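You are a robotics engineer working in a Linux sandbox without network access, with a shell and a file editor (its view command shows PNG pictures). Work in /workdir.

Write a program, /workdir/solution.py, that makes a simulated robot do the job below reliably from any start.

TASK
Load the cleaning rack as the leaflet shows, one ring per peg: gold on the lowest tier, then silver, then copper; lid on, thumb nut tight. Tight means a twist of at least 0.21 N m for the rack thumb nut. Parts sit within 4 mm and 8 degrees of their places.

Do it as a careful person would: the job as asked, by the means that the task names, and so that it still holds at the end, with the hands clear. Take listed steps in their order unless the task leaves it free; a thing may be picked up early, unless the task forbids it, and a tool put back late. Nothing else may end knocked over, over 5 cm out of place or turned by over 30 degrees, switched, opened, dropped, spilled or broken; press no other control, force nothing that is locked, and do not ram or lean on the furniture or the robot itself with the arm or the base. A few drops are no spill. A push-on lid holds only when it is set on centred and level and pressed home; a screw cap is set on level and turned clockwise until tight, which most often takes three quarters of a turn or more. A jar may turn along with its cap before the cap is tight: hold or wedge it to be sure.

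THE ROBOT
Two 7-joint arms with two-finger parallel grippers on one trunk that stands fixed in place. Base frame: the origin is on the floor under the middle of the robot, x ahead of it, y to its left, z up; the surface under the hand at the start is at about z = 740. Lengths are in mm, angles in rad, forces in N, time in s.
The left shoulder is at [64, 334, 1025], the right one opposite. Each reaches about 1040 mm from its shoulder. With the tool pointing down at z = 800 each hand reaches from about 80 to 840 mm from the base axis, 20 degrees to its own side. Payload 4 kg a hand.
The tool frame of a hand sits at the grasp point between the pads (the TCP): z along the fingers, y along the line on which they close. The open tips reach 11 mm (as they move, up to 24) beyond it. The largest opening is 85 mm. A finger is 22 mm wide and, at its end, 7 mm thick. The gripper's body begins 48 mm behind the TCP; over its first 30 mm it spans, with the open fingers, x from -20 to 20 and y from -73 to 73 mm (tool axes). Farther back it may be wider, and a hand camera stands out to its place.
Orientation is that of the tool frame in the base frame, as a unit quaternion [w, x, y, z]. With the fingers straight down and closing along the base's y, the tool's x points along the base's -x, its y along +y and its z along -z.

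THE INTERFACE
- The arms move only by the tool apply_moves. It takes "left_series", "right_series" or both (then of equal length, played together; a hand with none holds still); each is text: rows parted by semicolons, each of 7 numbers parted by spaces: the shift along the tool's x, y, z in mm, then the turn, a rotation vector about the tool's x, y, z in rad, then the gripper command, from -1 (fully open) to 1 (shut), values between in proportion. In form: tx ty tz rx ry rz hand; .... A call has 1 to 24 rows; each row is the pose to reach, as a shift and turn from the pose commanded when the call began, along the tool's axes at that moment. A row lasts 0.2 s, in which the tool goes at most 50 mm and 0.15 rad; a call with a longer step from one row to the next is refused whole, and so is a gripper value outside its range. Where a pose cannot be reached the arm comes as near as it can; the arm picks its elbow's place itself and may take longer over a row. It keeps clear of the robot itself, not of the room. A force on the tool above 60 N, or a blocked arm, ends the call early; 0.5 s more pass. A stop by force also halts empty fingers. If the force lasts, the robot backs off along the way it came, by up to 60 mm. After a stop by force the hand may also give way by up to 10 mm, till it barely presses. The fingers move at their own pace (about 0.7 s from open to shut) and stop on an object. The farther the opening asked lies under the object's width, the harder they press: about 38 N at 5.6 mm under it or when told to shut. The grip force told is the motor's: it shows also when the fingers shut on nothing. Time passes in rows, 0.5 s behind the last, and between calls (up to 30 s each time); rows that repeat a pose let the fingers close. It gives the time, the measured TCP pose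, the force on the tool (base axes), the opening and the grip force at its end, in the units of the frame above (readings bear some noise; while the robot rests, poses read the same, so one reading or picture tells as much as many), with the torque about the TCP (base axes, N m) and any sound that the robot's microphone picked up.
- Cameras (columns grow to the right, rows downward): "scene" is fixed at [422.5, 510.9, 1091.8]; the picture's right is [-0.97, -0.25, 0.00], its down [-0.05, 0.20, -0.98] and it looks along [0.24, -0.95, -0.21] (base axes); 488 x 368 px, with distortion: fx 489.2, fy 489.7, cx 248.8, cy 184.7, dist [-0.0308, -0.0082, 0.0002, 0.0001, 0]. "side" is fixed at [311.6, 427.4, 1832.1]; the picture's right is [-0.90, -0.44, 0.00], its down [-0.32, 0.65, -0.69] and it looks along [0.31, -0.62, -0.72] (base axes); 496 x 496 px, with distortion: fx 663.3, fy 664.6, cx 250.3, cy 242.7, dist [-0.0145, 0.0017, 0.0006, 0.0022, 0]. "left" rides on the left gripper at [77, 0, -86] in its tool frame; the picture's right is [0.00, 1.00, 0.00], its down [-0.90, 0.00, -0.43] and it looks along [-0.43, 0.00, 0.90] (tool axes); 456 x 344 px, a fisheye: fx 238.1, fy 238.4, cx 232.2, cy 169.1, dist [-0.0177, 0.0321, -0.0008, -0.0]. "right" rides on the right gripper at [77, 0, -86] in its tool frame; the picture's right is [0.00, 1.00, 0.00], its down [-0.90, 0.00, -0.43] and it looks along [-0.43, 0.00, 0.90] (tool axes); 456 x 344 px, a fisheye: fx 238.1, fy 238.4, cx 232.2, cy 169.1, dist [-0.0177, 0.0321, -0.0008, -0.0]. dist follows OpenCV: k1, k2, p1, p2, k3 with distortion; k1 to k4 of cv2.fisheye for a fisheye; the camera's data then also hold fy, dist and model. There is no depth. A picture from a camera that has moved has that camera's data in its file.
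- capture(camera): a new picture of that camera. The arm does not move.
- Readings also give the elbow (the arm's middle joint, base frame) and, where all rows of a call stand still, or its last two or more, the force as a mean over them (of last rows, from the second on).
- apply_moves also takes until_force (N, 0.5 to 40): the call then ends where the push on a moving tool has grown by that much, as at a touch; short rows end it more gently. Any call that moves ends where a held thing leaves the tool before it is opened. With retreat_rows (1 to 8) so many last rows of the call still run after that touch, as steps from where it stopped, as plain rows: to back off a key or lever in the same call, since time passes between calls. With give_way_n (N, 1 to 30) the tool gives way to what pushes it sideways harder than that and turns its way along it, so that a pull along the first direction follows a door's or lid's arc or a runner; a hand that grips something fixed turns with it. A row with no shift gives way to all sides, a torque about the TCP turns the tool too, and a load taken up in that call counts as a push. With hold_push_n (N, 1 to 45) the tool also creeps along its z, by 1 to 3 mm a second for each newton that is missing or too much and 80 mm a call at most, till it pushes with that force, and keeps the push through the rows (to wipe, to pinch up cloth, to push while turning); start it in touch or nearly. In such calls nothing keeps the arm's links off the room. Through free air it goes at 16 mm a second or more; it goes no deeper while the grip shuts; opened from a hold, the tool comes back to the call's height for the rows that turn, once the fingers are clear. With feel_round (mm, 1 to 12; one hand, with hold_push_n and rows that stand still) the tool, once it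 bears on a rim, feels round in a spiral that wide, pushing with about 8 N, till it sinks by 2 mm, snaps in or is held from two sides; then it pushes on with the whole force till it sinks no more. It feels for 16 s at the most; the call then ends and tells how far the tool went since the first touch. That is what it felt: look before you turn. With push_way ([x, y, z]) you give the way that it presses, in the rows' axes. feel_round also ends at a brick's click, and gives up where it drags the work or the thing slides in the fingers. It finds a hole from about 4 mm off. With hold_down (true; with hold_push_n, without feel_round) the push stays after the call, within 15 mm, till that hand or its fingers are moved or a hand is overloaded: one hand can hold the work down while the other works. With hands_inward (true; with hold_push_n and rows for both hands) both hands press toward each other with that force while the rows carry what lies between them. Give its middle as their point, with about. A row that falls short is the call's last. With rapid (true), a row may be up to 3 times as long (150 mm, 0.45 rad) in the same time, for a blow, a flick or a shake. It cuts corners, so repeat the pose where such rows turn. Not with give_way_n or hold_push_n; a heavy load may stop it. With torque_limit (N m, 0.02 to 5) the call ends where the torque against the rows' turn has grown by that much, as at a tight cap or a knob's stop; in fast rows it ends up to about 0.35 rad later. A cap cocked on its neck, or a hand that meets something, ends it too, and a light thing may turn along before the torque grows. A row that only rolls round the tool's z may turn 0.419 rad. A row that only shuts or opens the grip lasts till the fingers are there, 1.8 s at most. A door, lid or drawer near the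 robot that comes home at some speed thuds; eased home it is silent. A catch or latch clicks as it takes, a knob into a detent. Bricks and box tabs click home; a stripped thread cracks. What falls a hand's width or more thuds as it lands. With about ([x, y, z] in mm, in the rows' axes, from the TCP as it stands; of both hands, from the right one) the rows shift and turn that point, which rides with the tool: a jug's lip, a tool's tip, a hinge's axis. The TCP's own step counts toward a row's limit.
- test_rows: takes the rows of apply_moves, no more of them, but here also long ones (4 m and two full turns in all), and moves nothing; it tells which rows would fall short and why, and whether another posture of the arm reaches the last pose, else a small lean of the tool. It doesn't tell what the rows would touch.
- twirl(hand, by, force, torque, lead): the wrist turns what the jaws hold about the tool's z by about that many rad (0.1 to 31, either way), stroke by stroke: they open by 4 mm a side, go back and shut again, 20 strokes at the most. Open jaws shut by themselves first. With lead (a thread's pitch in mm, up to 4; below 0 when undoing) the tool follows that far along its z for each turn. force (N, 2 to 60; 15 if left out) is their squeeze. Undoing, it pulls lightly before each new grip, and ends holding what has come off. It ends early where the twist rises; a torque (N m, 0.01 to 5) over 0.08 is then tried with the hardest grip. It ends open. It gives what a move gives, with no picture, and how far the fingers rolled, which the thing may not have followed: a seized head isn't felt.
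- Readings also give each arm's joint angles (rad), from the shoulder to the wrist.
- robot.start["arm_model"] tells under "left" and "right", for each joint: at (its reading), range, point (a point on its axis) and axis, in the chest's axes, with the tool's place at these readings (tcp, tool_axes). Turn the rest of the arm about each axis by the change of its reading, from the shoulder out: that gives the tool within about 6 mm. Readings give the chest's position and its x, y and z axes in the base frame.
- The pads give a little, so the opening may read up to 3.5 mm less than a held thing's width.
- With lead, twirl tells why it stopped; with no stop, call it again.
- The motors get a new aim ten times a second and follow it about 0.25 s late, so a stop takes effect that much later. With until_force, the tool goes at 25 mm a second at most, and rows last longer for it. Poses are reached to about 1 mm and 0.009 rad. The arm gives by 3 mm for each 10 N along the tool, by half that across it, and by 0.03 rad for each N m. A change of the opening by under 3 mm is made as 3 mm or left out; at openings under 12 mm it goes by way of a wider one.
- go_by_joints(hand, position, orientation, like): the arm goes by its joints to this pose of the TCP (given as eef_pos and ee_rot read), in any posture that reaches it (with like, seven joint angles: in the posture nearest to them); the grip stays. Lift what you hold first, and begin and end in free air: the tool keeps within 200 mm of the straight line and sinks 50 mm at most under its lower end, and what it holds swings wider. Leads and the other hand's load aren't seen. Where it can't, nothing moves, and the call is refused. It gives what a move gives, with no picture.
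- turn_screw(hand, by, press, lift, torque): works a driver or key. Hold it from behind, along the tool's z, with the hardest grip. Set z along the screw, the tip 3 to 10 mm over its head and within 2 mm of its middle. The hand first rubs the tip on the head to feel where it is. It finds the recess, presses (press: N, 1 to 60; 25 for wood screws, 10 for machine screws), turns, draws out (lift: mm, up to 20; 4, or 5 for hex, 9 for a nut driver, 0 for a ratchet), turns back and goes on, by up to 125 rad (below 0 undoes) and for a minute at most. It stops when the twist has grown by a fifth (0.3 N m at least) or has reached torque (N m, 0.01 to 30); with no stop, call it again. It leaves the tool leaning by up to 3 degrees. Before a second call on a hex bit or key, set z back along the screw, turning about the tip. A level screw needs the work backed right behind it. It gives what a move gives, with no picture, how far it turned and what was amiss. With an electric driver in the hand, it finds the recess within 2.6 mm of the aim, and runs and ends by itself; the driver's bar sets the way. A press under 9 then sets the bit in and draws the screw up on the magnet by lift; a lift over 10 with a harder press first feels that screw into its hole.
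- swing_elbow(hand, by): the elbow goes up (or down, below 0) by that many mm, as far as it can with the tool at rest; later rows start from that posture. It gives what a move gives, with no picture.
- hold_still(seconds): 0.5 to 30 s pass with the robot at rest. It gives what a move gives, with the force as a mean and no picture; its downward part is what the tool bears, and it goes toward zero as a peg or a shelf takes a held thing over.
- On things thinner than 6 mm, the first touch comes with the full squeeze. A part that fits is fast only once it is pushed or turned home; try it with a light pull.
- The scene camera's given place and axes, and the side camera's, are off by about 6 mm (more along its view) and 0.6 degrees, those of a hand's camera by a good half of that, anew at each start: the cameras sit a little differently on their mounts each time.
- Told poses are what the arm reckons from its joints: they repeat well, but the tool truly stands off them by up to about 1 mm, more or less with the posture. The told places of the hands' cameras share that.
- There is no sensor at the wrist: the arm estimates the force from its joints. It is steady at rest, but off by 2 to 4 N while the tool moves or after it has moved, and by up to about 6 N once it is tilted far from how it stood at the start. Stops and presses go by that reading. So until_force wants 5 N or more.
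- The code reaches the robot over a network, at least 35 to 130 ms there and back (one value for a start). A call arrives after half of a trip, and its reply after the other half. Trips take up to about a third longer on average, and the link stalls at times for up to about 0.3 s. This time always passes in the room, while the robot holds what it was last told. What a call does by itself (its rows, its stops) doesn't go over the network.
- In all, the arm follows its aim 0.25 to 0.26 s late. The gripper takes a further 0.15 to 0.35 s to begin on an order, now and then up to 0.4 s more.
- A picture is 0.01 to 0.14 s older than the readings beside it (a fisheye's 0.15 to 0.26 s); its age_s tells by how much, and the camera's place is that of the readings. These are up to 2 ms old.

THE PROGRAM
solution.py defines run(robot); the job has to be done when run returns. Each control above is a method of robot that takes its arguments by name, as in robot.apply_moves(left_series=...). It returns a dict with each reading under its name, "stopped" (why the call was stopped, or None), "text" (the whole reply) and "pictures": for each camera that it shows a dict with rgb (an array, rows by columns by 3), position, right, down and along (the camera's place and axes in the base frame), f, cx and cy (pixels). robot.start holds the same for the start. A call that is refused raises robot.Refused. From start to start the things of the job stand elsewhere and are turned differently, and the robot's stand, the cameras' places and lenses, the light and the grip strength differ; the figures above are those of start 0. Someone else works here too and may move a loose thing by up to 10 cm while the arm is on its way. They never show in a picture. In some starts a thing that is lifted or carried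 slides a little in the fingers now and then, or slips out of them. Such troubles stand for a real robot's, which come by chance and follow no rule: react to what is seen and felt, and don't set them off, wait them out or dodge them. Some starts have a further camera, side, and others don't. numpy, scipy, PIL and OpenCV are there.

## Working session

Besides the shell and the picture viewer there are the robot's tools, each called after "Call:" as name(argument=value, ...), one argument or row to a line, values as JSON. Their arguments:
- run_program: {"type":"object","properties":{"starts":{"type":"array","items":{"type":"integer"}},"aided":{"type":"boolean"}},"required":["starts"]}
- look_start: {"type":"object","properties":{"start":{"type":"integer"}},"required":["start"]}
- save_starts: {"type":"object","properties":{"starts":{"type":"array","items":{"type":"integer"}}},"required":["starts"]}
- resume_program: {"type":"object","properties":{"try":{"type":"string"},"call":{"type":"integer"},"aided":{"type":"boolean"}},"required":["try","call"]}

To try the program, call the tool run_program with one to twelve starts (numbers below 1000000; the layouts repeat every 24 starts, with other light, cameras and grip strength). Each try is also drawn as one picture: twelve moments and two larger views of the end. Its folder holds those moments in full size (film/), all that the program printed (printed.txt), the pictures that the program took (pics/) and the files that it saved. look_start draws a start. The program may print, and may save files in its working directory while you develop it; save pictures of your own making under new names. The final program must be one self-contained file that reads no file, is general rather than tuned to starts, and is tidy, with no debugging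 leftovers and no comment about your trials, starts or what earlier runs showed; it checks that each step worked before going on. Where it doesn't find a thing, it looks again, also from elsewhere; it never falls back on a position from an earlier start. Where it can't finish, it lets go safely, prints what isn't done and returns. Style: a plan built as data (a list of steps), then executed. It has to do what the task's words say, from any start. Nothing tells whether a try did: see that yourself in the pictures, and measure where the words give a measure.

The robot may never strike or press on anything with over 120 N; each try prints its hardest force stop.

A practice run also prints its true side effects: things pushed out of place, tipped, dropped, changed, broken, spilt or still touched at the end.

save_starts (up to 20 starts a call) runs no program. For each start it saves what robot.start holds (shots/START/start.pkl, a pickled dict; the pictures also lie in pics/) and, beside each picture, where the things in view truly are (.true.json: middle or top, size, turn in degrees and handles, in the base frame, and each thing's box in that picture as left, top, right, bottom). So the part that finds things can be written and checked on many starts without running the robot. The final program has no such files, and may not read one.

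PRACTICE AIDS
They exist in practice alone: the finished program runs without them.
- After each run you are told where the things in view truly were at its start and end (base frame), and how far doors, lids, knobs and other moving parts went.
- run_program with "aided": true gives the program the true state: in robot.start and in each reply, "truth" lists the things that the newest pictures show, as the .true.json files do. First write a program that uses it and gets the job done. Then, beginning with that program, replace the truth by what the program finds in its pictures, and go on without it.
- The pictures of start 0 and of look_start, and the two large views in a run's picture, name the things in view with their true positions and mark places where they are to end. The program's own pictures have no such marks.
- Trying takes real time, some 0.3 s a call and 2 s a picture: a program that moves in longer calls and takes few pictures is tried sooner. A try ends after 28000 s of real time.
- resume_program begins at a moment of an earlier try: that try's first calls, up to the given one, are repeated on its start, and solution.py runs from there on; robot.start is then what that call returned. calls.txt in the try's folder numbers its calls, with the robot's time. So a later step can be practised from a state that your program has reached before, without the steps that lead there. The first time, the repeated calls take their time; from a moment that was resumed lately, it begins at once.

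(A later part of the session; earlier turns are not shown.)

```bash
cd /workdir; ls; wc -l src/*.py; cat runs/058_start205931/out.txt | head -150
```

```text
__pycache__
pics
runs
shots
solution.py
src
start0
tools
versions_final_a.py
view
   79 src/a_head.py
  168 src/b_view.py
  103 src/c_spot.py
  140 src/d_hand.py
   76 src/e_bench.py
  500 src/f_job.py
   56 src/g_plan.py
  171 src/z_dev.py
 1293 total
    0 #0 == hands ready
   16 #3  unwind [ -5.  16.  -2. 103.  -1.  36.   4.]
   16 #3 == parts found
   31 #15 survey rack stand[ 705.4 -388.4  740. ] 1.12 h-0.3 t0 e[0.4 0.6 0. ] ((tier, 692, -527, 1.60), (tier, 820, -543, 1.60), (tier, 545, -493, 1.30), (lid, 553, -334, 1.40), (nut, 831, -374, 1.10), (silver, 640, -229, 1.40), (silver, 749, -281, 1.40), (gold, 750, -230, 1.30), (silver, 695, -178, 1.30), (gold, 695, -281, 1.30), (silver, 640, -178, 1.20), (copper, 750, -178, 1.00), (copper, 640, -281, 0.90), (copper, 694, -228, 0.90))
   31 #15 == camera calibrated
   34 #18  sight tier[ 545.6 -494.8  740. ] 0.93 h1.3 t40 e[ 0.6 -0.8  0. ]
   43 #22  sight tier[ 545.4 -495.4  740. ] 0.72 h2.0 t40 e[ 0.4 -1.4  0. ]
   53 #26  sight tier[ 545.7 -495.4  740. ] 0.84 h1.6 t40 e[ 0.7 -1.4  0. ]
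   62 #30  sight tier[ 545.9 -495.3  740. ] 0.92 h0.8 t40 e[ 0.9 -1.3  0. ]
   72 #34  sight tier[ 545.9 -495.5  740. ] 0.85 h1.3 t40 e[ 0.9 -1.5  0. ]
   72 #34 calibrate [-0.5  0.5 10.7] [2.8 3.6 1.9]
   72 #34 == parts located
   90 #47 survey rack stand[ 705.5 -390.7  740. ] 1.15 h-0.4 t0 e[ 0.5 -1.7  0. ] ((tier, 691, -529, 1.70), (tier, 545, -495, 1.60), (tier, 820, -545, 1.00), (lid, 553, -334, 1.60), (nut, 830, -375, 0.90), (silver, 640, -231, 1.40), (silver, 695, -178, 1.40), (silver, 695, -283, 1.40), (gold, 640, -178, 1.30), (gold, 750, -231, 1.20), (silver, 750, -283, 1.10), (copper, 695, -231, 1.00), (copper, 640, -283, 1.00), (copper, 750, -178, 1.00))
   90 #47 == tier 1 on the rod
   92 #49   sight tier[ 692.  -529.6  740. ] 0.96 h-1.3 t77 e[ 1.  -0.6  0. ]
  100 #52   sight tier[ 692.1 -528.8  740. ] 0.58 h0.4 t78 e[1.1 0.2 0. ]
  100 #52  pinpoint True tier[ 692.1 -528.8  740. ] 1.65 h-0.0 t78 e[1.1 0.2 0. ] swing -15.07 
  104 #54   lower [-0.5  0.6] 34.78 True z 779.00
  105 #55  pinch 16.00 
  110 #58   inspect L 0 stand[ 705.7 -389.8  740. ] 0.52 h-0.4 t0 e[ 0.7 -0.8  0. ] rod [0. 0.] e [ 0.7 -0.8] free 0 nut False
  112 #60   regard tier[ 705.5 -391.   906.5] 1.65 h-0.0 t110 e[0.5 0.  0.5] hold [-19.3   0.4  34.7] tilt 0
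  114 #61   lower [0.2 1.2] 27.48 True z 917.80
  119 #62   lower  22.78 True z 895.30
  124 #63   lower  108.28 False z 791.10
  124 #63  thread
  129 #67 inspect L 1 tier[ 705.7 -391.5  752. ] 0.94 h0.0 t114 e[ 0.7 -2.5  0. ] rod [0.2 0.4] e [ 0.9 -2.1] free 3 nut False
  129 #67 == gold ring 1 on its peg
  131 #69   sight silver[ 640.4 -178.8  756. ] 0.85 h1.8 t0 e[ 0.4 -0.8  0. ]
  139 #72   sight gold[ 641.3 -178.9  756. ] 0.95 h2.4 t0 e[ 1.3 -0.9  0. ]
  139 #72  pinpoint True gold[ 641.3 -178.9  756. ] 1.33 h3.9 t0 e[ 1.3 -0.9  0. ] swing -19.96 
  142 #74   lower [ 0.6 -0.3] 34.16 True z 777.60
  144 #75  pinch 22.00 
  149 #78  inspect L 1 tier[ 706.3 -391.3  752. ] 0.92 h0.9 t114 e[ 1.3 -2.3  0. ] rod [0.2 0.4] e [ 1.4 -1.9] free 3 nut False
  158 #81  regard gold[ 688.5 -417.3  783.5] 1.33 h3.9 t-54 e[ 1.5 -0.3 -0.5] hold [-8.9  1.2 20.8] tilt 1
  161 #82  lower [-0.1  2.1] 23 True z 782.90
  166 #86 inspect L 1 tier[ 706.1 -389.8  752. ] 0.92 h-0.2 t114 e[ 1.1 -0.8  0. ] rod [ 0.3 -0.1] e [ 1.3 -1. ] free 2 nut False
  166 #86 == gold ring 2 on its peg
  168 #88   sight gold[ 750.8 -230.3  756. ] 0.86 h3.3 t0 e[ 0.8 -0.3  0. ]
  176 #91   sight gold[ 751.2 -230.8  756. ] 0.96 h2.0 t0 e[ 1.2 -0.8  0. ]
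  176 #91  pinpoint True gold[ 751.2 -230.8  756. ] 1.23 h-0.1 t0 e[ 1.2 -0.8  0. ] swing -10.06 
  179 #93   lower [-0.2 -0.9] 34.36 True z 777.80
  180 #94  pinch 22.00 
  184 #97  inspect L 1 tier[ 705.9 -390.6  752. ] 0.89 h1.2 t114 e[ 0.9 -1.6  0. ] rod [ 0.3 -0.1] e [ 1.3 -1.7] free 2 nut False
  194 #100  regard gold[ 694.1 -361.7  782.1] 1.23 h-0.1 t66 e[ 1.1 -1.7  0.1] hold [-8.4 -0.5 21.6] tilt 1
  196 #101  lower [ 0.1 -0.7] 23 True z 781.60
  207 #105  unwind [ -5.  16.  -3. 103.  -1.  37.   3.]
  209 #107 inspect L 1 tier[ 706.2 -390.2  752. ] 0.82 h0.7 t114 e[ 1.2 -1.2  0. ] rod [-0.1  0.1] e [ 1.  -1.1] free 1 nut False
  209 #107 == gold ring 3 on its peg
  221 #113    lower [ 0.2 -0.6] 19.48 True z 793.90
  223 #114   pinch 16.00 
  240 #119    unwind [ -3.  16.  -0. 103.  -3.  37.   5.]
  241 #121   inspect L 1 tier[ 707.5 -391.   752. ] 0.76 h0.2 t113 e[ 0.5 -1.   0. ] rod [ 0.  -0.3] e [ 0.5 -1.4] free 1 nut False
  241 #121  turn_top
  243 #123   sight silver[ 640.5 -231.1  756. ] 0.84 h2.3 t0 e[ 0.5 -1.1  0. ]
  251 #126   sight silver[ 641.2 -230.8  756. ] 0.95 h1.3 t0 e[ 1.2 -0.8  0. ]
  251 #126  pinpoint True silver[ 641.2 -230.8  756. ] 1.40 h-0.7 t0 e[ 1.2 -0.8  0. ] swing -15.03 
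  255 #129   sight silver[ 695.7 -178.4  756. ] 0.81 h0.9 t0 e[ 0.7 -0.4  0. ]
  262 #132   sight silver[ 696.4 -179.2  756. ] 0.96 h1.9 t0 e[ 1.4 -1.2  0. ]
  262 #132  pinpoint True silver[ 696.4 -179.2  756. ] 1.39 h4.7 t0 e[ 1.4 -1.2  0. ] swing -19.92 
  266 #135   sight gold[ 694.1 -283.8  756. ] 0.87 h1.1 t0 e[-0.9 -1.8  0. ]
  273 #138   sight gold[ 696.1 -283.2  756. ] 0.91 h1.9 t0 e[ 1.1 -1.2  0. ]
  273 #138  pinpoint True gold[ 696.1 -283.2  756. ] 1.36 h3.1 t0 e[ 1.1 -1.2  0. ] swing -0.01 
  277 #140   lower [2.5 1.1] 34.06 True z 778.20
  278 #141  pinch 22.00 
  282 #144  inspect L 1 tier[ 707.3 -390.6  752. ] 0.75 h0.6 t114 e[ 0.3 -0.6  0. ] rod [ 0.2 -0.8] e [ 0.6 -1.3] free 1 nut False
  291 #147  regard gold[ 689.8 -414.9  782.8] 1.36 h3.1 t-54 e[ 1.8 -0.9 -0.2] hold [-8.8  1.5 21.1] tilt 2
  294 #148  lower [ 0.1 -0.8] 23 True z 781.30
  300 #152 inspect L 1 tier[ 707.5 -391.2  752. ] 0.71 h0.8 t114 e[ 0.5 -1.2  0. ] rod [ 0.4 -0.3] e [ 0.8 -1.4] free 0 nut False
  300 #152 == tier 1 in line
  300 #152 == tier 2 on the rod
  302 #154   sight tier[ 820.8 -545.5  740. ] 0.99 h-0.3 t110 e[ 0.8 -0.5  0. ]
  309 #157   sight tier[ 820.8 -545.8  740. ] 0.55 h0.8 t110 e[ 0.8 -0.8  0. ]
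  309 #157  pinpoint True tier[ 820.8 -545.8  740. ] 0.97 h-1.2 t110 e[ 0.8 -0.8  0. ] swing 5.00 
  312 #159   lower [-1.1 -0.4] 33.58 True z 780.20
  314 #160  pinch 16.00 
  317 #163   inspect L 1 tier[ 707.8 -390.5  752. ] 0.70 h0.6 t114 e[ 0.8 -0.5  0. ] rod [ 0.4 -0.1] e [ 1.2 -0.6] free 0 nut False
  319 #165   regard tier[ 708.4 -392.3  904.1] 0.97 h-1.2 t121 e[ 0.4 -1.3  0.1] hold [-20.5   1.   35.2] tilt 0
  322 #166   lower [-0.2  1.8] 25.10 True z 918.70
  326 #167   lower  22.59 True z 896.10
  331 #168   lower  76.99 False z 822.90
  331 #168  thread
  336 #172 inspect L 2 tier[ 707.8 -389.8  783. ] 0.94 h0.1 t114 e[ 0.8 -0.8  0. ] rod [ 0.1 -0.5] e [ 0.9 -0.4] free 3 nut False
  336 #172 == silver ring 1 on its peg
  338 #174   sight silver[ 642.3 -230.5  748. ] 0.81 h10.0 t0 e[ 2.3 -0.5 -8. ]
  346 #177   sight silver[ 641.4 -230.8  756. ] 0.94 h1.5 t0 e[ 1.4 -0.8  0. ]
  346 #177  pinpoint True silver[ 641.4 -230.8  756. ] 1.40 h-0.7 t0 e[ 1.4 -0.8  0. ] swing -14.99 
  349 #179   lower [-0.1  0.2] 34.26 True z 777.30
  350 #180  pinch 22.00 
  354 #183  inspect L 2 tier[ 707.8 -391.3  783. ] 0.98 h-0.0 t113 e[ 0.8 -2.3  0. ] rod [ 0.1 -0.4] e [ 0.9 -1.8] free 3 nut False
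  362 #186  regard silver[ 689.1 -417.6  813.6] 1.40 h-0.7 t-54 e[ 1.1 -0.6 -0.4] hold [-9.1  1.5 20.1] tilt 0
  365 #187  lower [0.5 2.5] 23 True z 811.70
  370 #191 inspect L 2 tier[ 707.7 -390.3  783. ] 0.92 h-0.0 t114 e[ 0.7 -1.3  0. ] rod [ 0.2 -1. ] e [ 0.9 -1.3] free 2 nut False
  370 #191 == silver ring 2 on its peg
  373 #193   sight silver[ 695.5 -179.3  756. ] 0.80 h0.9 t0 e[ 0.5 -1.3  0. ]
  381 #196   sight silver[ 696.  -178.8  756. ] 0.97 h1.4 t0 e[ 1.  -0.8  0. ]
  381 #196  pinpoint True silver[ 696.  -178.8  756. ] 1.39 h4.7 t0 e[ 1.  -0.8  0. ] swing -20.04 
  384 #198   lower [1.  0.7] 33.26 True z 778.20
  385 #199  pinch 22.00 
  389 #202  inspect L 2 tier[ 706.3 -392.   783. ] 0.96 h0.2 t113 e[-0.7 -3.   0. ] rod [0. 0.] e [-0.7 -2. ] free 2 nut False
  397 #205  regard silver[ 695.1 -363.5  813.9] 1.39 h4.7 t66 e[ 1.1 -1.5 -0.1] hold [-8.7 -0.1 21.9] tilt 0
  400 #206  lower [0.7 1.6] 23 True z 813.10
  405 #210 inspect L 2 tier[ 708.5 -389.6  783. ] 0.93 h-0.4 t114 e[1.5 0.4 0. ] rod [ 0.2 -0.7] e [ 1.7 -0.4] free 1 nut False
  405 #210 == silver ring 3 on its peg
  417 #216    lower [-0.2 -1.8] 19.98 True z 824.60
  418 #217   pinch 16.00 
  436 #222    unwind [ -3.  16.   0. 103.  -2.  37.   4.]
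  437 #224   inspect L 2 tier[ 708.1 -390.7  783. ] 0.94 h0.5 t112 e[-0.9 -0.7  0. ] rod [0.2 0.2] e [-0.7 -0.5] free 1 nut False
  437 #224  turn_top
  439 #226   sight silver[ 750.3 -282.2  756. ] 0.86 h2.6 t0 e[ 0.3 -0.2  0. ]
  447 #229   sight silver[ 751.3 -283.   756. ] 0.96 h1.5 t0 e[ 1.3 -1.   0. ]
  447 #229  pinpoint True silver[ 751.3 -283.   756. ] 1.14 h1.3 t0 e[ 1.3 -1.   0. ] swing -50.02 
  451 #231   lower [ 0.7 -0.4] 33.66 True z 778.30
  452 #232  pinch 22.00 
  456 #235  inspect L 2 tier[ 709.5 -391.6  783. ] 0.93 h0.4 t112 e[ 0.5 -1.6  0. ] rod [ 0.2 -0. ] e [ 0.7 -1.6] free 1 nut False
  464 #238  regard silver[ 691.  -417.9  813.6] 1.14 h1.3 t-52 e[ 1.  -0.9 -0.4] hold [-9.8  1.4 20.9] tilt 0
  467 #239  lower [0.5 3.5] 23 True z 813.10
  472 #243 inspect L 2 tier[ 709.4 -390.3  783. ] 0.97 h-0.0 t112 e[ 0.4 -0.3  0. ] rod [-0.  -0.8] e [ 0.4 -1. ] free 0 nut False
  472 #243 == tier 2 in line
  472 #243 == tier 3 on the rod
  475 #245   sight tier[ 545.1 -494.6  740. ] 0.93 h-1.0 t40 e[ 0.1 -0.6  0. ]
  483 #248   sight tier[ 546. -495.  740.] 0.61 h1.2 t39 e[ 1. -1.  0.]
  483 #248  pinpoint True tier[ 546. -495.  740.] 1.63 h1.8 t39 e[ 1. -1.  0.] swing -30.09 
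  486 #250   lower [ 1.  -0.4] 33.38 True z 780.00
  487 #251  pinch 16.00 
  492 #254   inspect L 2 tier[ 709.8 -390.6  783. ] 0.93 h0.3 t112 e[ 0.8 -0.6  0. ] rod [-0.1 -0.3] e [ 0.7 -1. ] free 0 nut False
  494 #256   regard tier[ 709.9 -391.3  904.7] 1.63 h1.8 t88 e[ 0.9 -1.3  0.7] hold [-20.6   1.1  35. ] tilt 0
  497 #257   lower [-0.2  0.3] 25.68 True z 919.40
  502 #258   lower  23.38 True z 895.40
  504 #259   lower  45.37 False z 854.00
  504 #259  thread
  510 #264 inspect L 3 tier[ 709.2 -390.6  814. ] 0.94 h-0.5 t112 e[ 0.2 -0.6  0. ] rod [ 0.2 -0.1] e [ 0.4 -0.7] free 3 nut False
  510 #264 == copper ring 1 on its peg
  512 #266   sight copper[ 697.4 -230.6  748. ] 0.87 h9.9 t0 e[ 2.4 -0.6 -8. ]
  520 #269   sight copper[ 696.2 -231.   756. ] 0.91 h2.5 t0 e[ 1.2 -1.   0. ]
  520 #269  pinpoint True copper[ 696.2 -231.   756. ] 1.05 h2.6 t0 e[ 1.2 -1.   0. ] swing -10.04 
  524 #271   lower [-1.6  0.2] 33.56 True z 777.80
  525 #272  pinch 22.00 
  528 #275  inspect L 3 tier[ 709.5 -391.8  814. ] 0.99 h0.3 t112 e[ 0.5 -1.8  0. ] rod [0.  0.2] e [ 0.5 -1.6] free 3 nut False
  535 #278  regard copper[ 690.3 -417.2  844.4] 1.05 h2.6 t-52 e[ 1.3 -1.2 -0.6] hold [-10.1   1.6  20.4] tilt 0
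  538 #279  lower [0.6 1.8] 23 True z 843.60
  543 #283 inspect L 3 tier[ 709.3 -390.7  814. ] 0.92 h0.2 t112 e[ 0.3 -0.7  0. ] rod [ 0.1 -0.3] e [ 0.4 -1. ] free 2 nut False
  543 #283 == copper ring 2 on its peg
  545 #285   sight copper[ 640.6 -282.2  756. ] 0.82 h4.0 t0 e[ 0.6 -0.2  0. ]
  553 #288   sight copper[ 641.1 -283.1  756. ] 0.89 h2.3 t0 e[ 1.1 -1.1  0. ]
  553 #288  pinpoint True copper[ 641.1 -283.1  756. ] 1.01 h-0.4 t0 e[ 1.1 -1.1  0. ] swing -4.99 
  556 #290   lower [ 0.5 -1.6] 34.06 True z 778.00
  558 #291  pinch 22.00 
  561 #294  inspect L 3 tier[ 710.  -391.5  814. ] 0.94 h-0.3 t112 e[ 1.  -1.5  0. ] rod [-0.2  0.2] e [ 0.7 -1.2] free 2 nut False
  568 #297  regard copper[ 699.3 -362.3  844.5] 1.01 h-0.4 t68 e[ 1.3 -1.3 -0.5] hold [-8.6 -0.4 21.5] tilt 1
  571 #298  lower [-1.1 -0.3] 23 True z 843.80
```

```bash
cd /workdir; cat src/f_job.py
```

```text
class Job:
    def __init__(self, robot):
        self.robot, self.hand = robot, Hand(robot)
        self.loose, self.posts, self.surveys = [], [], 0
        self.rack, self.rod, self.layers, self.free_pegs, self.nut_on = None, None, 0, [], False
        self.load = None  # the part in the hand, with its place in tool axes and its turn from the heading
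        self.turn_below, self.turns, self.tightness, self.attempt = 0.0, 0.0, 0.0, 0

    # Looking

    def remaining(self, name):
        tiers = min(self.layers, 3)
        used = {'tier': tiers, 'lid': self.layers - tiers, 'nut': self.nut_on, 'ring': 3 * tiers - len(self.free_pegs)}
        return KINDS[name].count - used[name] - (self.load is not None and self.load.kind == name)

    def survey(self):
        """Finds the rack and the loose parts, from other viewpoints each time."""
        shift, swing = 35 * spoke(137.0 * self.surveys), 20 * np.sin(2.0 * self.surveys)
        self.surveys += 1
        racks, seen = [], {name: [] for name in KINDS if self.remaining(name) > 0}
        for x, y in ((540, -560), (700, -560), (700, -380), (700, -200), (540, -200), (540, -380)):
            eye = np.array([x, y, 0]) + shift
            view = self.hand.look_from(eye, radial(eye) + swing, 25)
            ahead = eye + 70 * spoke(radial(eye) + swing)
            if not view.mount.any():
                self.gauge(view, ahead)
            racks += spot_rack(view, ahead, 210, self.layers)
            for name in seen:
                seen[name] += KINDS[name].spot(view, at(ahead, KINDS[name].floors[0]), 210)
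        lids = merge(seen.get('lid', []))[:1]
        racks = [rack for rack in merge(racks) if all(apart(rack.place, lid.place) > 40 for lid in lids)]
        if not racks:
            raise Setback('the rack is not in sight')
        self.rack = racks[0]
        self.loose, heights = [], np.linspace(TABLE, seat(self.layers), 5)
        for name, parts in seen.items():
            beside = [part for part in parts if min(apart(part.at_height(z), self.rack.place) for z in heights) > BASE_RADIUS]
            self.loose += merge(beside)[:self.remaining(name) + self.attempt]
        if self.layers == 0:
            self.posts = posts_under([part.place for part in self.loose if part.kind == 'ring'][:KINDS['ring'].count])

    def gauge(self, view, centre):
        """Finds how far along its view the camera sits, from the apparent size of a tier."""
        tier = clearest([tier for z in range(-20, 21, 5) for tier in spot_tiers(view, at(centre, TABLE + z), 160)], 0.5)
        if tier is not None:
            self.hand.mount = np.array([0, 0, tier.place[2] + tier.higher - TABLE, 0, 0, 0])
            view.remount(self.hand.mount)

    def calibrate(self):
        """Finds how the camera sits on the hand from several views of one tier."""
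        tier = max((part for part in self.loose if part.kind == 'tier'), default=None,
                   key=lambda part: min(apart(part.place, self.rack.place), 250) - abs(apart(part.place, SHOULDER) - 620) / 4)
        if tier is None:
            raise Setback('no tier is in sight')
        sightings = []
        for swing, lean, height in ((0, 25, 310), (0, LEAN, 185), (55, 30, 190), (0, 15, 200), (-55, 30, 190)):
            view = self.hand.look_from(tier.place, radial(tier.place) + swing, lean, TABLE + height)
            seen = self.sight(view, tier, 20)
            if seen is None:
                raise Setback('the tier is not where it was')
            rim = seen.place + PLATE / 2 * UP
            sightings.append((view, view.pixel(rim), view.grain(rim)))

        def misses(x):
            return np.concatenate([(view.remount(x[:6]).pixel(at(x[6:], rim[2])) - pixel) * grain / 0.25
                                   for view, pixel, grain in sightings] + [(x[:6] - self.hand.mount) / spread])

        spread = [3, 3, 3, 0.006, 0.006, 0.006]
        fit = least_squares(misses, np.r_[self.hand.mount, rim[:2]], x_scale=[1, 1, 1, 0.01, 0.01, 0.01, 1, 1])
        if np.abs(fit.fun[:-6]).max() > 3:
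            raise Setback('the views of the tier disagree')
        self.hand.mount = fit.x[:6]

    def is_stray(self, part):
        """Whether the part has fallen onto the rack."""
        return apart(part.place, self.rack.place) < BASE_RADIUS

    def floors(self, part):
        return (self.rack.place[2] + PLATE,) if self.is_stray(part) else KINDS[part.kind].floors

    def sight(self, view, part, reach):
        spot = KINDS[part.kind].spot
        return clearest([seen for z in self.floors(part) for seen in spot(view, at(part.place, z), reach)], 0.18)

    def inspect(self, heading=None):
        """Looks straight down on the rack and notes where it stands and what it holds."""
        for _ in range(3):
            near = self.rack.place
            view = self.hand.look_from(near, radial(near) if heading is None else heading, 12)
            tops = ((layers, clearest(spot_rack(view, near, 20, layers), least))
                    for layers, least in ((4, 0.45), (3, 0.35), (2, 0.35), (1, 0.35), (0, 0.25)))
            layers, top = next(((layers, top) for layers, top in tops if top), (None, None))
            if top is None:
                raise Setback('the rack is not where it was')
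            self.rack, self.layers = top, layers
            if apart(near, top.place) < 5:
                break
        tips = [tip.place for tip in discs(view, view.rgb, 'rod', at(top.place, ROD_TOP), -1, 2, [ROD_RADIUS])
                if tip.score > 0.3 and apart(tip.place, top.place) < 1.3]
        nut = clearest([nut for z in (0, THREAD_LENGTH) for nut in spot_nuts(view, at(top.place, seat(4) + z), 4)], 0.35)
        self.nut_on = layers == 4 and nut is not None
        self.rod = nut.place if self.nut_on else tips[0] if tips else top.place
        self.free_pegs, self.loose = [], [part for part in self.loose if not self.is_stray(part)]
        if top.kind == 'tier':
            plate = top.place + PLATE * UP
            self.free_pegs = [peg for peg in self.pegs() if blueness(
                view, peg + (PLATE + RING_HEIGHT) * UP, 9.3, 10.7, 50) > 0.55 * blueness(view, plate, 12, 42)]
            if self.free_pegs:
                self.loose += [ring for ring in spot_rings(view, plate, TIER_RADIUS - 3) if ring.score > 0.25
                               and min(apart(ring.place, peg) for peg in self.pegs()) > 7]

    def top_in(self, view):
        """The rack's top layer as a close view shows it."""
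        top = clearest(spot_rack(view, self.rack.place, 6, self.layers), 0.25)
        if top is None:
            raise Setback('the rack is not where it was')
        return top

    def pegs(self):
        return list(self.rack.place + PEG_ORBIT * spoke(self.rack.turn + np.array([0, 120, 240])))

    # Planning

    def others(self):
        """What stands round the rack, as upright cylinders (middle, radius, top)."""
        parts = [(part.place, KINDS[part.kind].radius, part.place[2] + KINDS[part.kind].height) for part in self.loose]
        return parts + [(post, *step) for post, step in product(self.posts, POST_STEPS)]

    def obstacles(self, part, rack):
        """What the hand has to keep clear of when it takes the part, with the rack at that place."""
        rod, top = (rack, ROD_RADIUS, ROD_TOP), seat(self.layers)
        if self.is_stray(part):
            return [rod, (rack, HUB_RADIUS, top)] + [(peg, HUB_RADIUS - 1, peg[2] + PEG_HEIGHT) for peg in self.pegs()]
        return [rod, (rack, BASE_RADIUS, top)] + [thing for thing in self.others() if 12 < apart(thing[0], part.place) < 120]

    def best_grasp(self, part, cost=lambda heading: 0.0, rack=None, least_gap=3, sides=(0,)):
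        """The grasp with which the hand gets at the part most freely, or None."""
        things, rated = self.obstacles(part, self.rack.place if rack is None else rack), []
        for swing, side in product(range(-75, 76, 5), sides):
            grasp = grasp_for(part.kind, radial(part.place) + swing, side)
            place, axes = grasp.pose(part.place)
            if within_reach(place, axes) and within_reach(at(place, CRUISE), axes):
                gap = min(clearance(place, axes, grasp.width + spread, things) for spread in (0, grasp.spread))
                if gap > least_gap:
                    ease = min(gap, 18) - (swing / 30 - 1.5 * np.sin(2 * self.attempt)) ** 2 - cost(grasp.heading)
                    rated.append((ease, grasp))
        return max(rated, key=lambda pair: pair[0])[1] if rated else None

    def grasp_to_fetch(self, part):
        """A grasp that leaves little to turn over the rack; as a last resort, a ring is taken by its wall."""
        ahead = radial(self.rack.place)
        grasp = self.best_grasp(part, lambda heading: ((self.heading_for(part.turn - heading, part.kind) - ahead) / 30) ** 2)
        if grasp is None and part.kind == 'ring' and (self.is_stray(part) or self.attempt > 3):
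            return self.best_grasp(part, least_gap=1.5 - self.attempt / 2, sides=(-1, 1))
        return grasp

    def free_spots(self, near, radius, things):
        """Places on the mat with that much room round them, the nearest first."""
        spots = level_grid(at(near, TABLE), 240, 5).reshape(-1, 3)
        free = (spots[:, :2] > [570, -560]).all(1) & (spots[:, :2] < [820, -160]).all(1)
        for middle, size, _ in things + [(post, 38, 0) for post in self.posts]:
            free &= np.linalg.norm((spots - middle)[:, :2], axis=1) > radius + size
        return sorted(spots[free], key=lambda spot: apart(spot, near))

    def suits(self, place, part, margin=0):
        """Whether an upright hand reaches a rack at that place, and the rack does not shield the part."""
        return apart(place, SHOULDER) < UPRIGHT_REACH - margin and (
            part is None or self.best_grasp(part, rack=place, least_gap=4 + margin) is not None)

    def heading_for(self, turn_in_hand, name):
        """Heading over the rack that lines a tier's pegs, or the lid's holes, up with the pegs below."""
        ahead = radial(self.rack.place)
        aim = self.rack.turn if self.layers else ahead
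        return ahead + {'tier': wrap(aim - turn_in_hand - ahead, 120), 'lid': wrap(aim - turn_in_hand - ahead, 60)}.get(name, 0)

    def swing_to(self, point):
        """Heading that faces the rod across the point, counted from straight ahead."""
        return wrap(bearing(self.rack.place - point) - radial(self.rack.place))

    def nearest_peg(self):
        if not self.free_pegs:
            raise Setback('no peg is free')
        return min(map(self.swing_to, self.free_pegs), key=abs)

    # Handling

    def pinch(self, point, grasp, leeway=0.0):
        """Takes hold at the point, or within the leeway above it; gives how much higher the fingers touched down."""
        hand, (place, axes), higher = self.hand, grasp.pose(point), 0.0
        hand.open(grasp.width + grasp.spread)
        if hand.miss(at(place, hand.place[2]), axes) > 15:
            hand.travel(place + 20 * UP, axes)
        if not hand.lower(hand.place[2] - place[2], 5, 10, place - hand.place):
            higher = hand.place[2] - place[2]
            if higher > leeway:
                raise Setback('the fingers met something')
            hand.go((hand.place + UP, axes))
        before = hand.place
        hand.open(0)
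        if abs(hand.opening - grasp.width) > 2:
            raise Setback('the grip missed')
        if apart(hand.place, before) > 3 + self.attempt:
            raise Setback('a finger caught on something')
        return higher

    def let_go(self, spread=14):
        self.hand.open(min(self.hand.opening + spread, 85))
        self.load = None
        self.hand.rise()

    def is_real(self, part):
        """Looks at a part from afar again; a doubtful one has to show where its lines of sight cross."""
        ahead = radial(part.place)
        seen = self.sight(self.hand.look_from(part.place - 70 * spoke(ahead), ahead, 25), part, 20)
        if part.score < 0.5:
            if seen is None or min(apart(seen.at_height(z), part.at_height(z)) for z in self.floors(part)) > 6:
                return False
        elif seen is None:
            raise Setback(f'the {part.kind} is not where it was')
        part.place = seen.place
        return True

    def pinpoint(self, part, grasp):
        """Looks at a loose part from just above it with the hand open; tells whether it is there."""
        hand, floors = self.hand, self.floors(part)
        hand.grip = 1 - 2 * (KINDS[part.kind].width + 14) / 85
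        if not self.is_stray(part) and not self.is_real(part):
            return False
        hand.travel(*replace(grasp, aside=0.0).pose(at(part.place, floors[0] + 34)))
        seen = self.sight(hand.look(), part, 10)
        if seen is None:
            return False
        z = seen.place[2] + seen.higher
        z = floors[0] if -3.5 < z - floors[0] < 5 else max(z - PAD_HEIGHT, min(floors))  # if unsure, feel for the floor
        part.place, part.turn, part.metal = seen.at_height(z), seen.turn, seen.metal
        return True

    def fetch(self, name, metal=None):
        """Picks up a loose part, unless the hand holds one well; a ring held by its wall or its faces is taken anew."""
        hand = self.hand
        if self.load is not None:
            if (self.load.kind, self.load.metal) == (name, metal) and hand.opening > KINDS[name].width - 4:
                return
            self.put_down()

        def rank(part):
            among_equals = apart(part.place, self.rack.place) if name == 'tier' else -part.score
            return not self.is_stray(part), part.metal != metal, among_equals

        for part in sorted((part for part in self.loose if part.kind == name), key=rank):
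            grasp = self.grasp_to_fetch(part)
            if grasp is not None and self.pinpoint(part, grasp) and part.metal == metal:
                higher = self.pinch(part.place, grasp, PAD_HEIGHT + 5)
                underside = part.place + max(higher + min(grasp.height, 0), 0) * UP
                self.loose.remove(part)
                self.load = replace(part, place=hand.axes.T @ (underside - hand.place), turn=part.turn - grasp.heading)
                hand.rise()
                return self.fetch(name, metal)
        if self.attempt > 1:
            self.make_room(name, metal)
        raise Setback(f'no {metal or "loose"} {name} can be taken')

    def make_room(self, name, metal=None):
        """Carries the rack by its rod to the nearest place that suits the work with such a part."""
        part = clearest(part for part in self.loose if (part.kind, part.metal) == (name, metal) and not self.is_stray(part))
        if self.suits(self.rod, part):
            return
        hand, spots = self.hand, self.free_spots(self.rod, BASE_RADIUS + 2, self.others())
        spot = next((spot for spot in spots if apart(spot, self.rod) < 130 and self.suits(spot, part, 5)), None)
        if spot is None:
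            raise Setback('there is no room for the rack')
        self.pinch(at(self.rod, seat(4) + 2), Grasp(radial(self.rod), 2 * ROD_RADIUS))
        lifted = hand.place + 14 * UP
        hand.follow((lifted, hand.axes), (lifted, hand.axes), (lifted + at(spot - self.rod, 0), hand.axes), step=5)
        hand.lower(15, 2, 7)
        self.let_go()
        self.rack.place = at(spot, self.rack.place[2])
        self.inspect()
        if not self.suits(self.rod, part):
            raise Setback('the rack did not come along')

    def underside(self):
        return self.hand.place + self.hand.axes @ self.load.place

    def regard(self):
        """Looks at the load and notes how it sits in the fingers now; a ring is too small to show its height."""
        hand, view, name = self.hand, self.hand.look(), self.load.kind
        slides = (0,) if name == 'ring' else (0, 6, 12, -6)
        seen = clearest([seen for slide in slides for seen in KINDS[name].spot(view, self.underside() - slide * UP, 8)], 0.18)
        if seen is None:
            self.put_down()
            raise Setback(f'the {name} sits badly in the fingers')
        z, expected = seen.place[2] + seen.higher, self.underside()[2]
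        place = seen.at_height(expected if name == 'ring' or abs(z - expected) < 2.5 else z)
        self.load.place, self.load.turn = hand.axes.T @ (place - hand.place), seen.turn - bearing(hand.axes[:, 0])
        return view

    def carry(self, point, heading):
        """Brings the middle of the load's underside to the point, and looks."""
        axes = attitude(heading, LEAN)
        self.hand.travel(point - axes @ self.load.place, axes)
        return self.regard()

    def put_down(self):
        """Sets the load down on a free spot."""
        hand, things = self.hand, self.others() + [(self.rack.place, BASE_RADIUS, ROD_TOP)]
        near = self.rack.place - 150 * spoke(radial(self.rack.place))
        for spot in self.free_spots(near, max(KINDS[self.load.kind].radius, 30) + 12, things)[::5]:
            part = replace(self.load, place=spot, score=1.0)
            grasp = self.best_grasp(part)
            if grasp is not None:
                axes = attitude(grasp.heading, LEAN)
                hand.travel(spot + 35 * UP - axes @ self.load.place, axes)
                hand.lower(38, 4, 7)
                if part.kind == 'ring' and abs(hand.opening - RING_HEIGHT) < 1.5:
                    part.place = self.topple()
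                self.loose.append(replace(part, turn=part.turn + grasp.heading))
                return self.let_go(8)
        raise Setback('there is no room to put the part down')

    def topple(self):
        """Pushes over a ring that stands on its edge between the fingers; gives where it comes to lie."""
        hand, foot = self.hand, at(self.underside(), TABLE)
        hand.open(40)
        raised, aside = hand.place + 10 * UP, hand.axes[:, 1]
        hand.go((raised, hand.axes), (raised + 26 * aside, hand.axes), step=3)
        return foot + (RING_RADIUS + RING_HEIGHT / 2) * aside

    def thread(self, rest):
        """Lowers the load over the rod until it rests at that height."""
        hand, name = self.hand, self.load.kind
        leeway = 2.5 if name == 'nut' else 4.0

        def gap():
            return self.underside()[2] - rest

        self.inspect(self.heading_for(self.load.turn, name))
        self.turn_below = self.rack.turn
        for _ in range(3):
            heading = self.heading_for(self.load.turn, name)
            self.carry(at(self.rod, CRUISE + (attitude(0, LEAN) @ self.load.place)[2]), heading)
            if abs(wrap(self.heading_for(self.load.turn, name) - heading, 60)) < 2.5:
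                break
        hand.lower(self.underside()[2] - ROD_TOP - 5, 5, 10, self.rod - self.underside())
        for _ in range(4):
            for goal, step in ((max(ROD_TOP - 18, rest - 4), 1.2), (rest - 4, 5)):
                if gap() > leeway and self.underside()[2] > goal + 2 and not hand.lower(self.underside()[2] - goal, step, 7):
                    break
            if abs(gap()) > 2.5:
                self.regard()
            if gap() <= leeway:
                return
            hand.send(np.zeros((2, 6)), hold_push_n=8, feel_round=3, push_way=(hand.axes.T @ -UP).tolist())
        raise Setback(f'the {name} does not go down the rod')

    def recover(self):
        """Frees the hand and takes stock again, first of the rack, as a part may have slid down the rod."""
        hand = self.hand
        if self.load is None or hand.opening < 1:
            self.let_go(10)
        hand.rise()
        hand.unwind()
        if self.rack is not None:
            with suppress(Setback):
                self.inspect()
        self.survey()

    # Steps

    def make_ready(self):
        start = pose_of(self.robot.start, 'left')
        rows = [[*start[1].T @ (place - start[0]), 0, 0, 0, -1] for place, _ in line(start, (LEFT_HOME, start[1]), 40)]
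        self.robot.apply_moves(left_series=series(rows))
        self.hand.unwind()

    def stack(self, layers):
        self.fetch('lid' if layers == 4 else 'tier')
        self.thread(seat(layers - 1))
        self.layers += 1
        self.let_go(16)

    def has_layers(self, layers):
        self.inspect()
        return self.layers == layers

    def turn_top(self, angle):
        """Turns the top layer on the rod by its hub, which is sighted from close by so as not to drag the rack."""
        if self.load is not None:
            self.put_down()
        hand, headings = self.hand, radial(self.rack.place) + np.linspace(-angle / 2, angle / 2, 21)
        grasp = Grasp(headings[0], 2 * HUB_RADIUS, KINDS[self.rack.kind].grip + 2)
        hand.open(grasp.width + grasp.spread)
        hand.travel(*grasp.pose(self.rack.place + 20 * UP))
        hub = self.top_in(hand.look()).place
        self.pinch(hub, grasp)
        grip = hand.axes.T @ (at(hub, hand.place[2]) - hand.place)
        path = [(at(hub, hand.place[2] + 1.5) - attitude(h, LEAN) @ grip, attitude(h, LEAN)) for h in headings]
        hand.go(*path, (path[-1][0] - 1.5 * UP, path[-1][1]))
        self.let_go()
        self.inspect()

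    def misalignment(self):
        """How far the top layer has to turn to be in line with the tier under it."""
        return wrap(self.turn_below - self.rack.turn, 120 if self.rack.kind == 'tier' else 60) if self.layers > 1 else 0.0

    def line_up(self):
        for _ in range(2):
            if abs(self.misalignment()) > 3:
                self.turn_top(self.misalignment())

    def is_in_line(self):
        return abs(self.misalignment()) < 6

    def bring_forward(self, swing):
        """Turns the top tier by a third if the hand would have to swing round that far."""
        if abs(swing) > 75:
            self.turn_top(-120 * np.sign(swing))

    def load_peg(self, metal, _):
        stray = clearest(filter(self.is_stray, self.loose))
        if stray is None or self.grasp_to_fetch(stray) is None:
            self.bring_forward(self.nearest_peg() if stray is None else self.swing_to(stray.place))
        self.fetch('ring', metal)
        self.inspect()
        if abs(self.nearest_peg()) > 80:
            self.put_down()
            raise Setback('no free peg is within reach')
        heading = radial(self.rack.place) + self.nearest_peg()
        tier = self.top_in(self.carry(self.rack.place - PEG_ORBIT * spoke(heading) + (PLATE + 28) * UP, heading))
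        peg = tier.place + PEG_ORBIT * spoke(heading + 180 + wrap(tier.turn - heading - 180, 120))
        self.hand.lower(23, 3, 7, peg - self.underside())
        if self.underside()[2] > tier.place[2] + PEG_HEIGHT - 6:
            raise Setback('the ring does not go down the peg')
        self.let_go(9)

    def has_rings(self, _, count):
        self.inspect()
        return 3 - len(self.free_pegs) >= count

    def start_nut(self):
        """Sets the nut on the rod and turns it under a light push, so that the thread holds it when the fingers open."""
        if self.load is None:
            self.make_room('nut')
        self.fetch('nut')
        self.thread(seat(4) + THREAD_LENGTH)
        down, self.turns = self.hand.axes.T @ -UP, 1 / 6
        angles = np.pad(np.linspace(0, 2 * np.pi * self.turns, 16), (4, 1), 'edge')
        self.hand.send([[0, 0, 0, *angle * down] for angle in angles],
                       hold_push_n=PRESS, push_way=down.tolist(), about=self.load.place.tolist())
        self.let_go(16)

    def has_nut(self):
        self.inspect()
        return self.nut_on

    def stroke(self, idle):
        """Turns the gripped nut till the wrist runs out, the fingers slip or the twist stays high; gives that twist."""
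        hand, floor, twists = self.hand, self.hand.place[2] - 7, [0.0] * 5
        hand.send(np.zeros((4, 6)), hold_push_n=PRESS)
        while hand.joints[6] > -2.2 and hand.place[2] > floor and np.mean(twists[-5:]) < 1.5 * TIGHT:
            free_run = min(2 * np.pi * (THREAD_LENGTH / PITCH - 0.4 - self.turns), hand.joints[6] + 2.3, 4.5)
            angle = 0.035 if np.mean(twists[-2:]) > 0.6 * TIGHT else max(free_run, 0.17)
            hand.roll(angle, hold_push_n=PRESS)
            if hand.stopped:
                raise Setback(hand.stopped)
            self.turns += angle / (2 * np.pi)
            twists.append(hand.twist - idle)
        return np.mean(twists[-5:])

    def tighten(self):
        """Screws the nut down in strokes, pressing on it so that the rack does not turn along.

        The twist is taken twice: against the idle hand, and as its drop when the fingers open."""
        hand, height, idle = self.hand, seat(4) + 28, []
        hand.open(45)
        hand.travel(at(self.rod, height), attitude(radial(self.rod), 0))
        for _ in range(14):
            idle.append(hand.twist)
            hand.roll(hand.joints[6] - 2.3, height - hand.place[2], 0.4)
            hand.open(0)
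            idle.append(hand.twist)
            if abs(hand.opening - 2 * NUT_RADIUS) > 3:
                raise Setback('the grip missed the nut')
            twist, held = self.stroke(np.mean(idle)), hand.twist
            hand.open(45)
            self.tightness = max(self.tightness, min(twist, held - hand.twist))
            if self.tightness >= SURELY_TIGHT:
                break
        hand.rise()

    def is_tight(self):
        return self.has_nut() and self.tightness >= (TIGHT if self.attempt > 1 else SURELY_TIGHT)

    def withdraw(self):
        if self.load is not None:
            self.put_down()
        self.let_go()
        self.hand.travel(HOME, attitude(0, 25))
```

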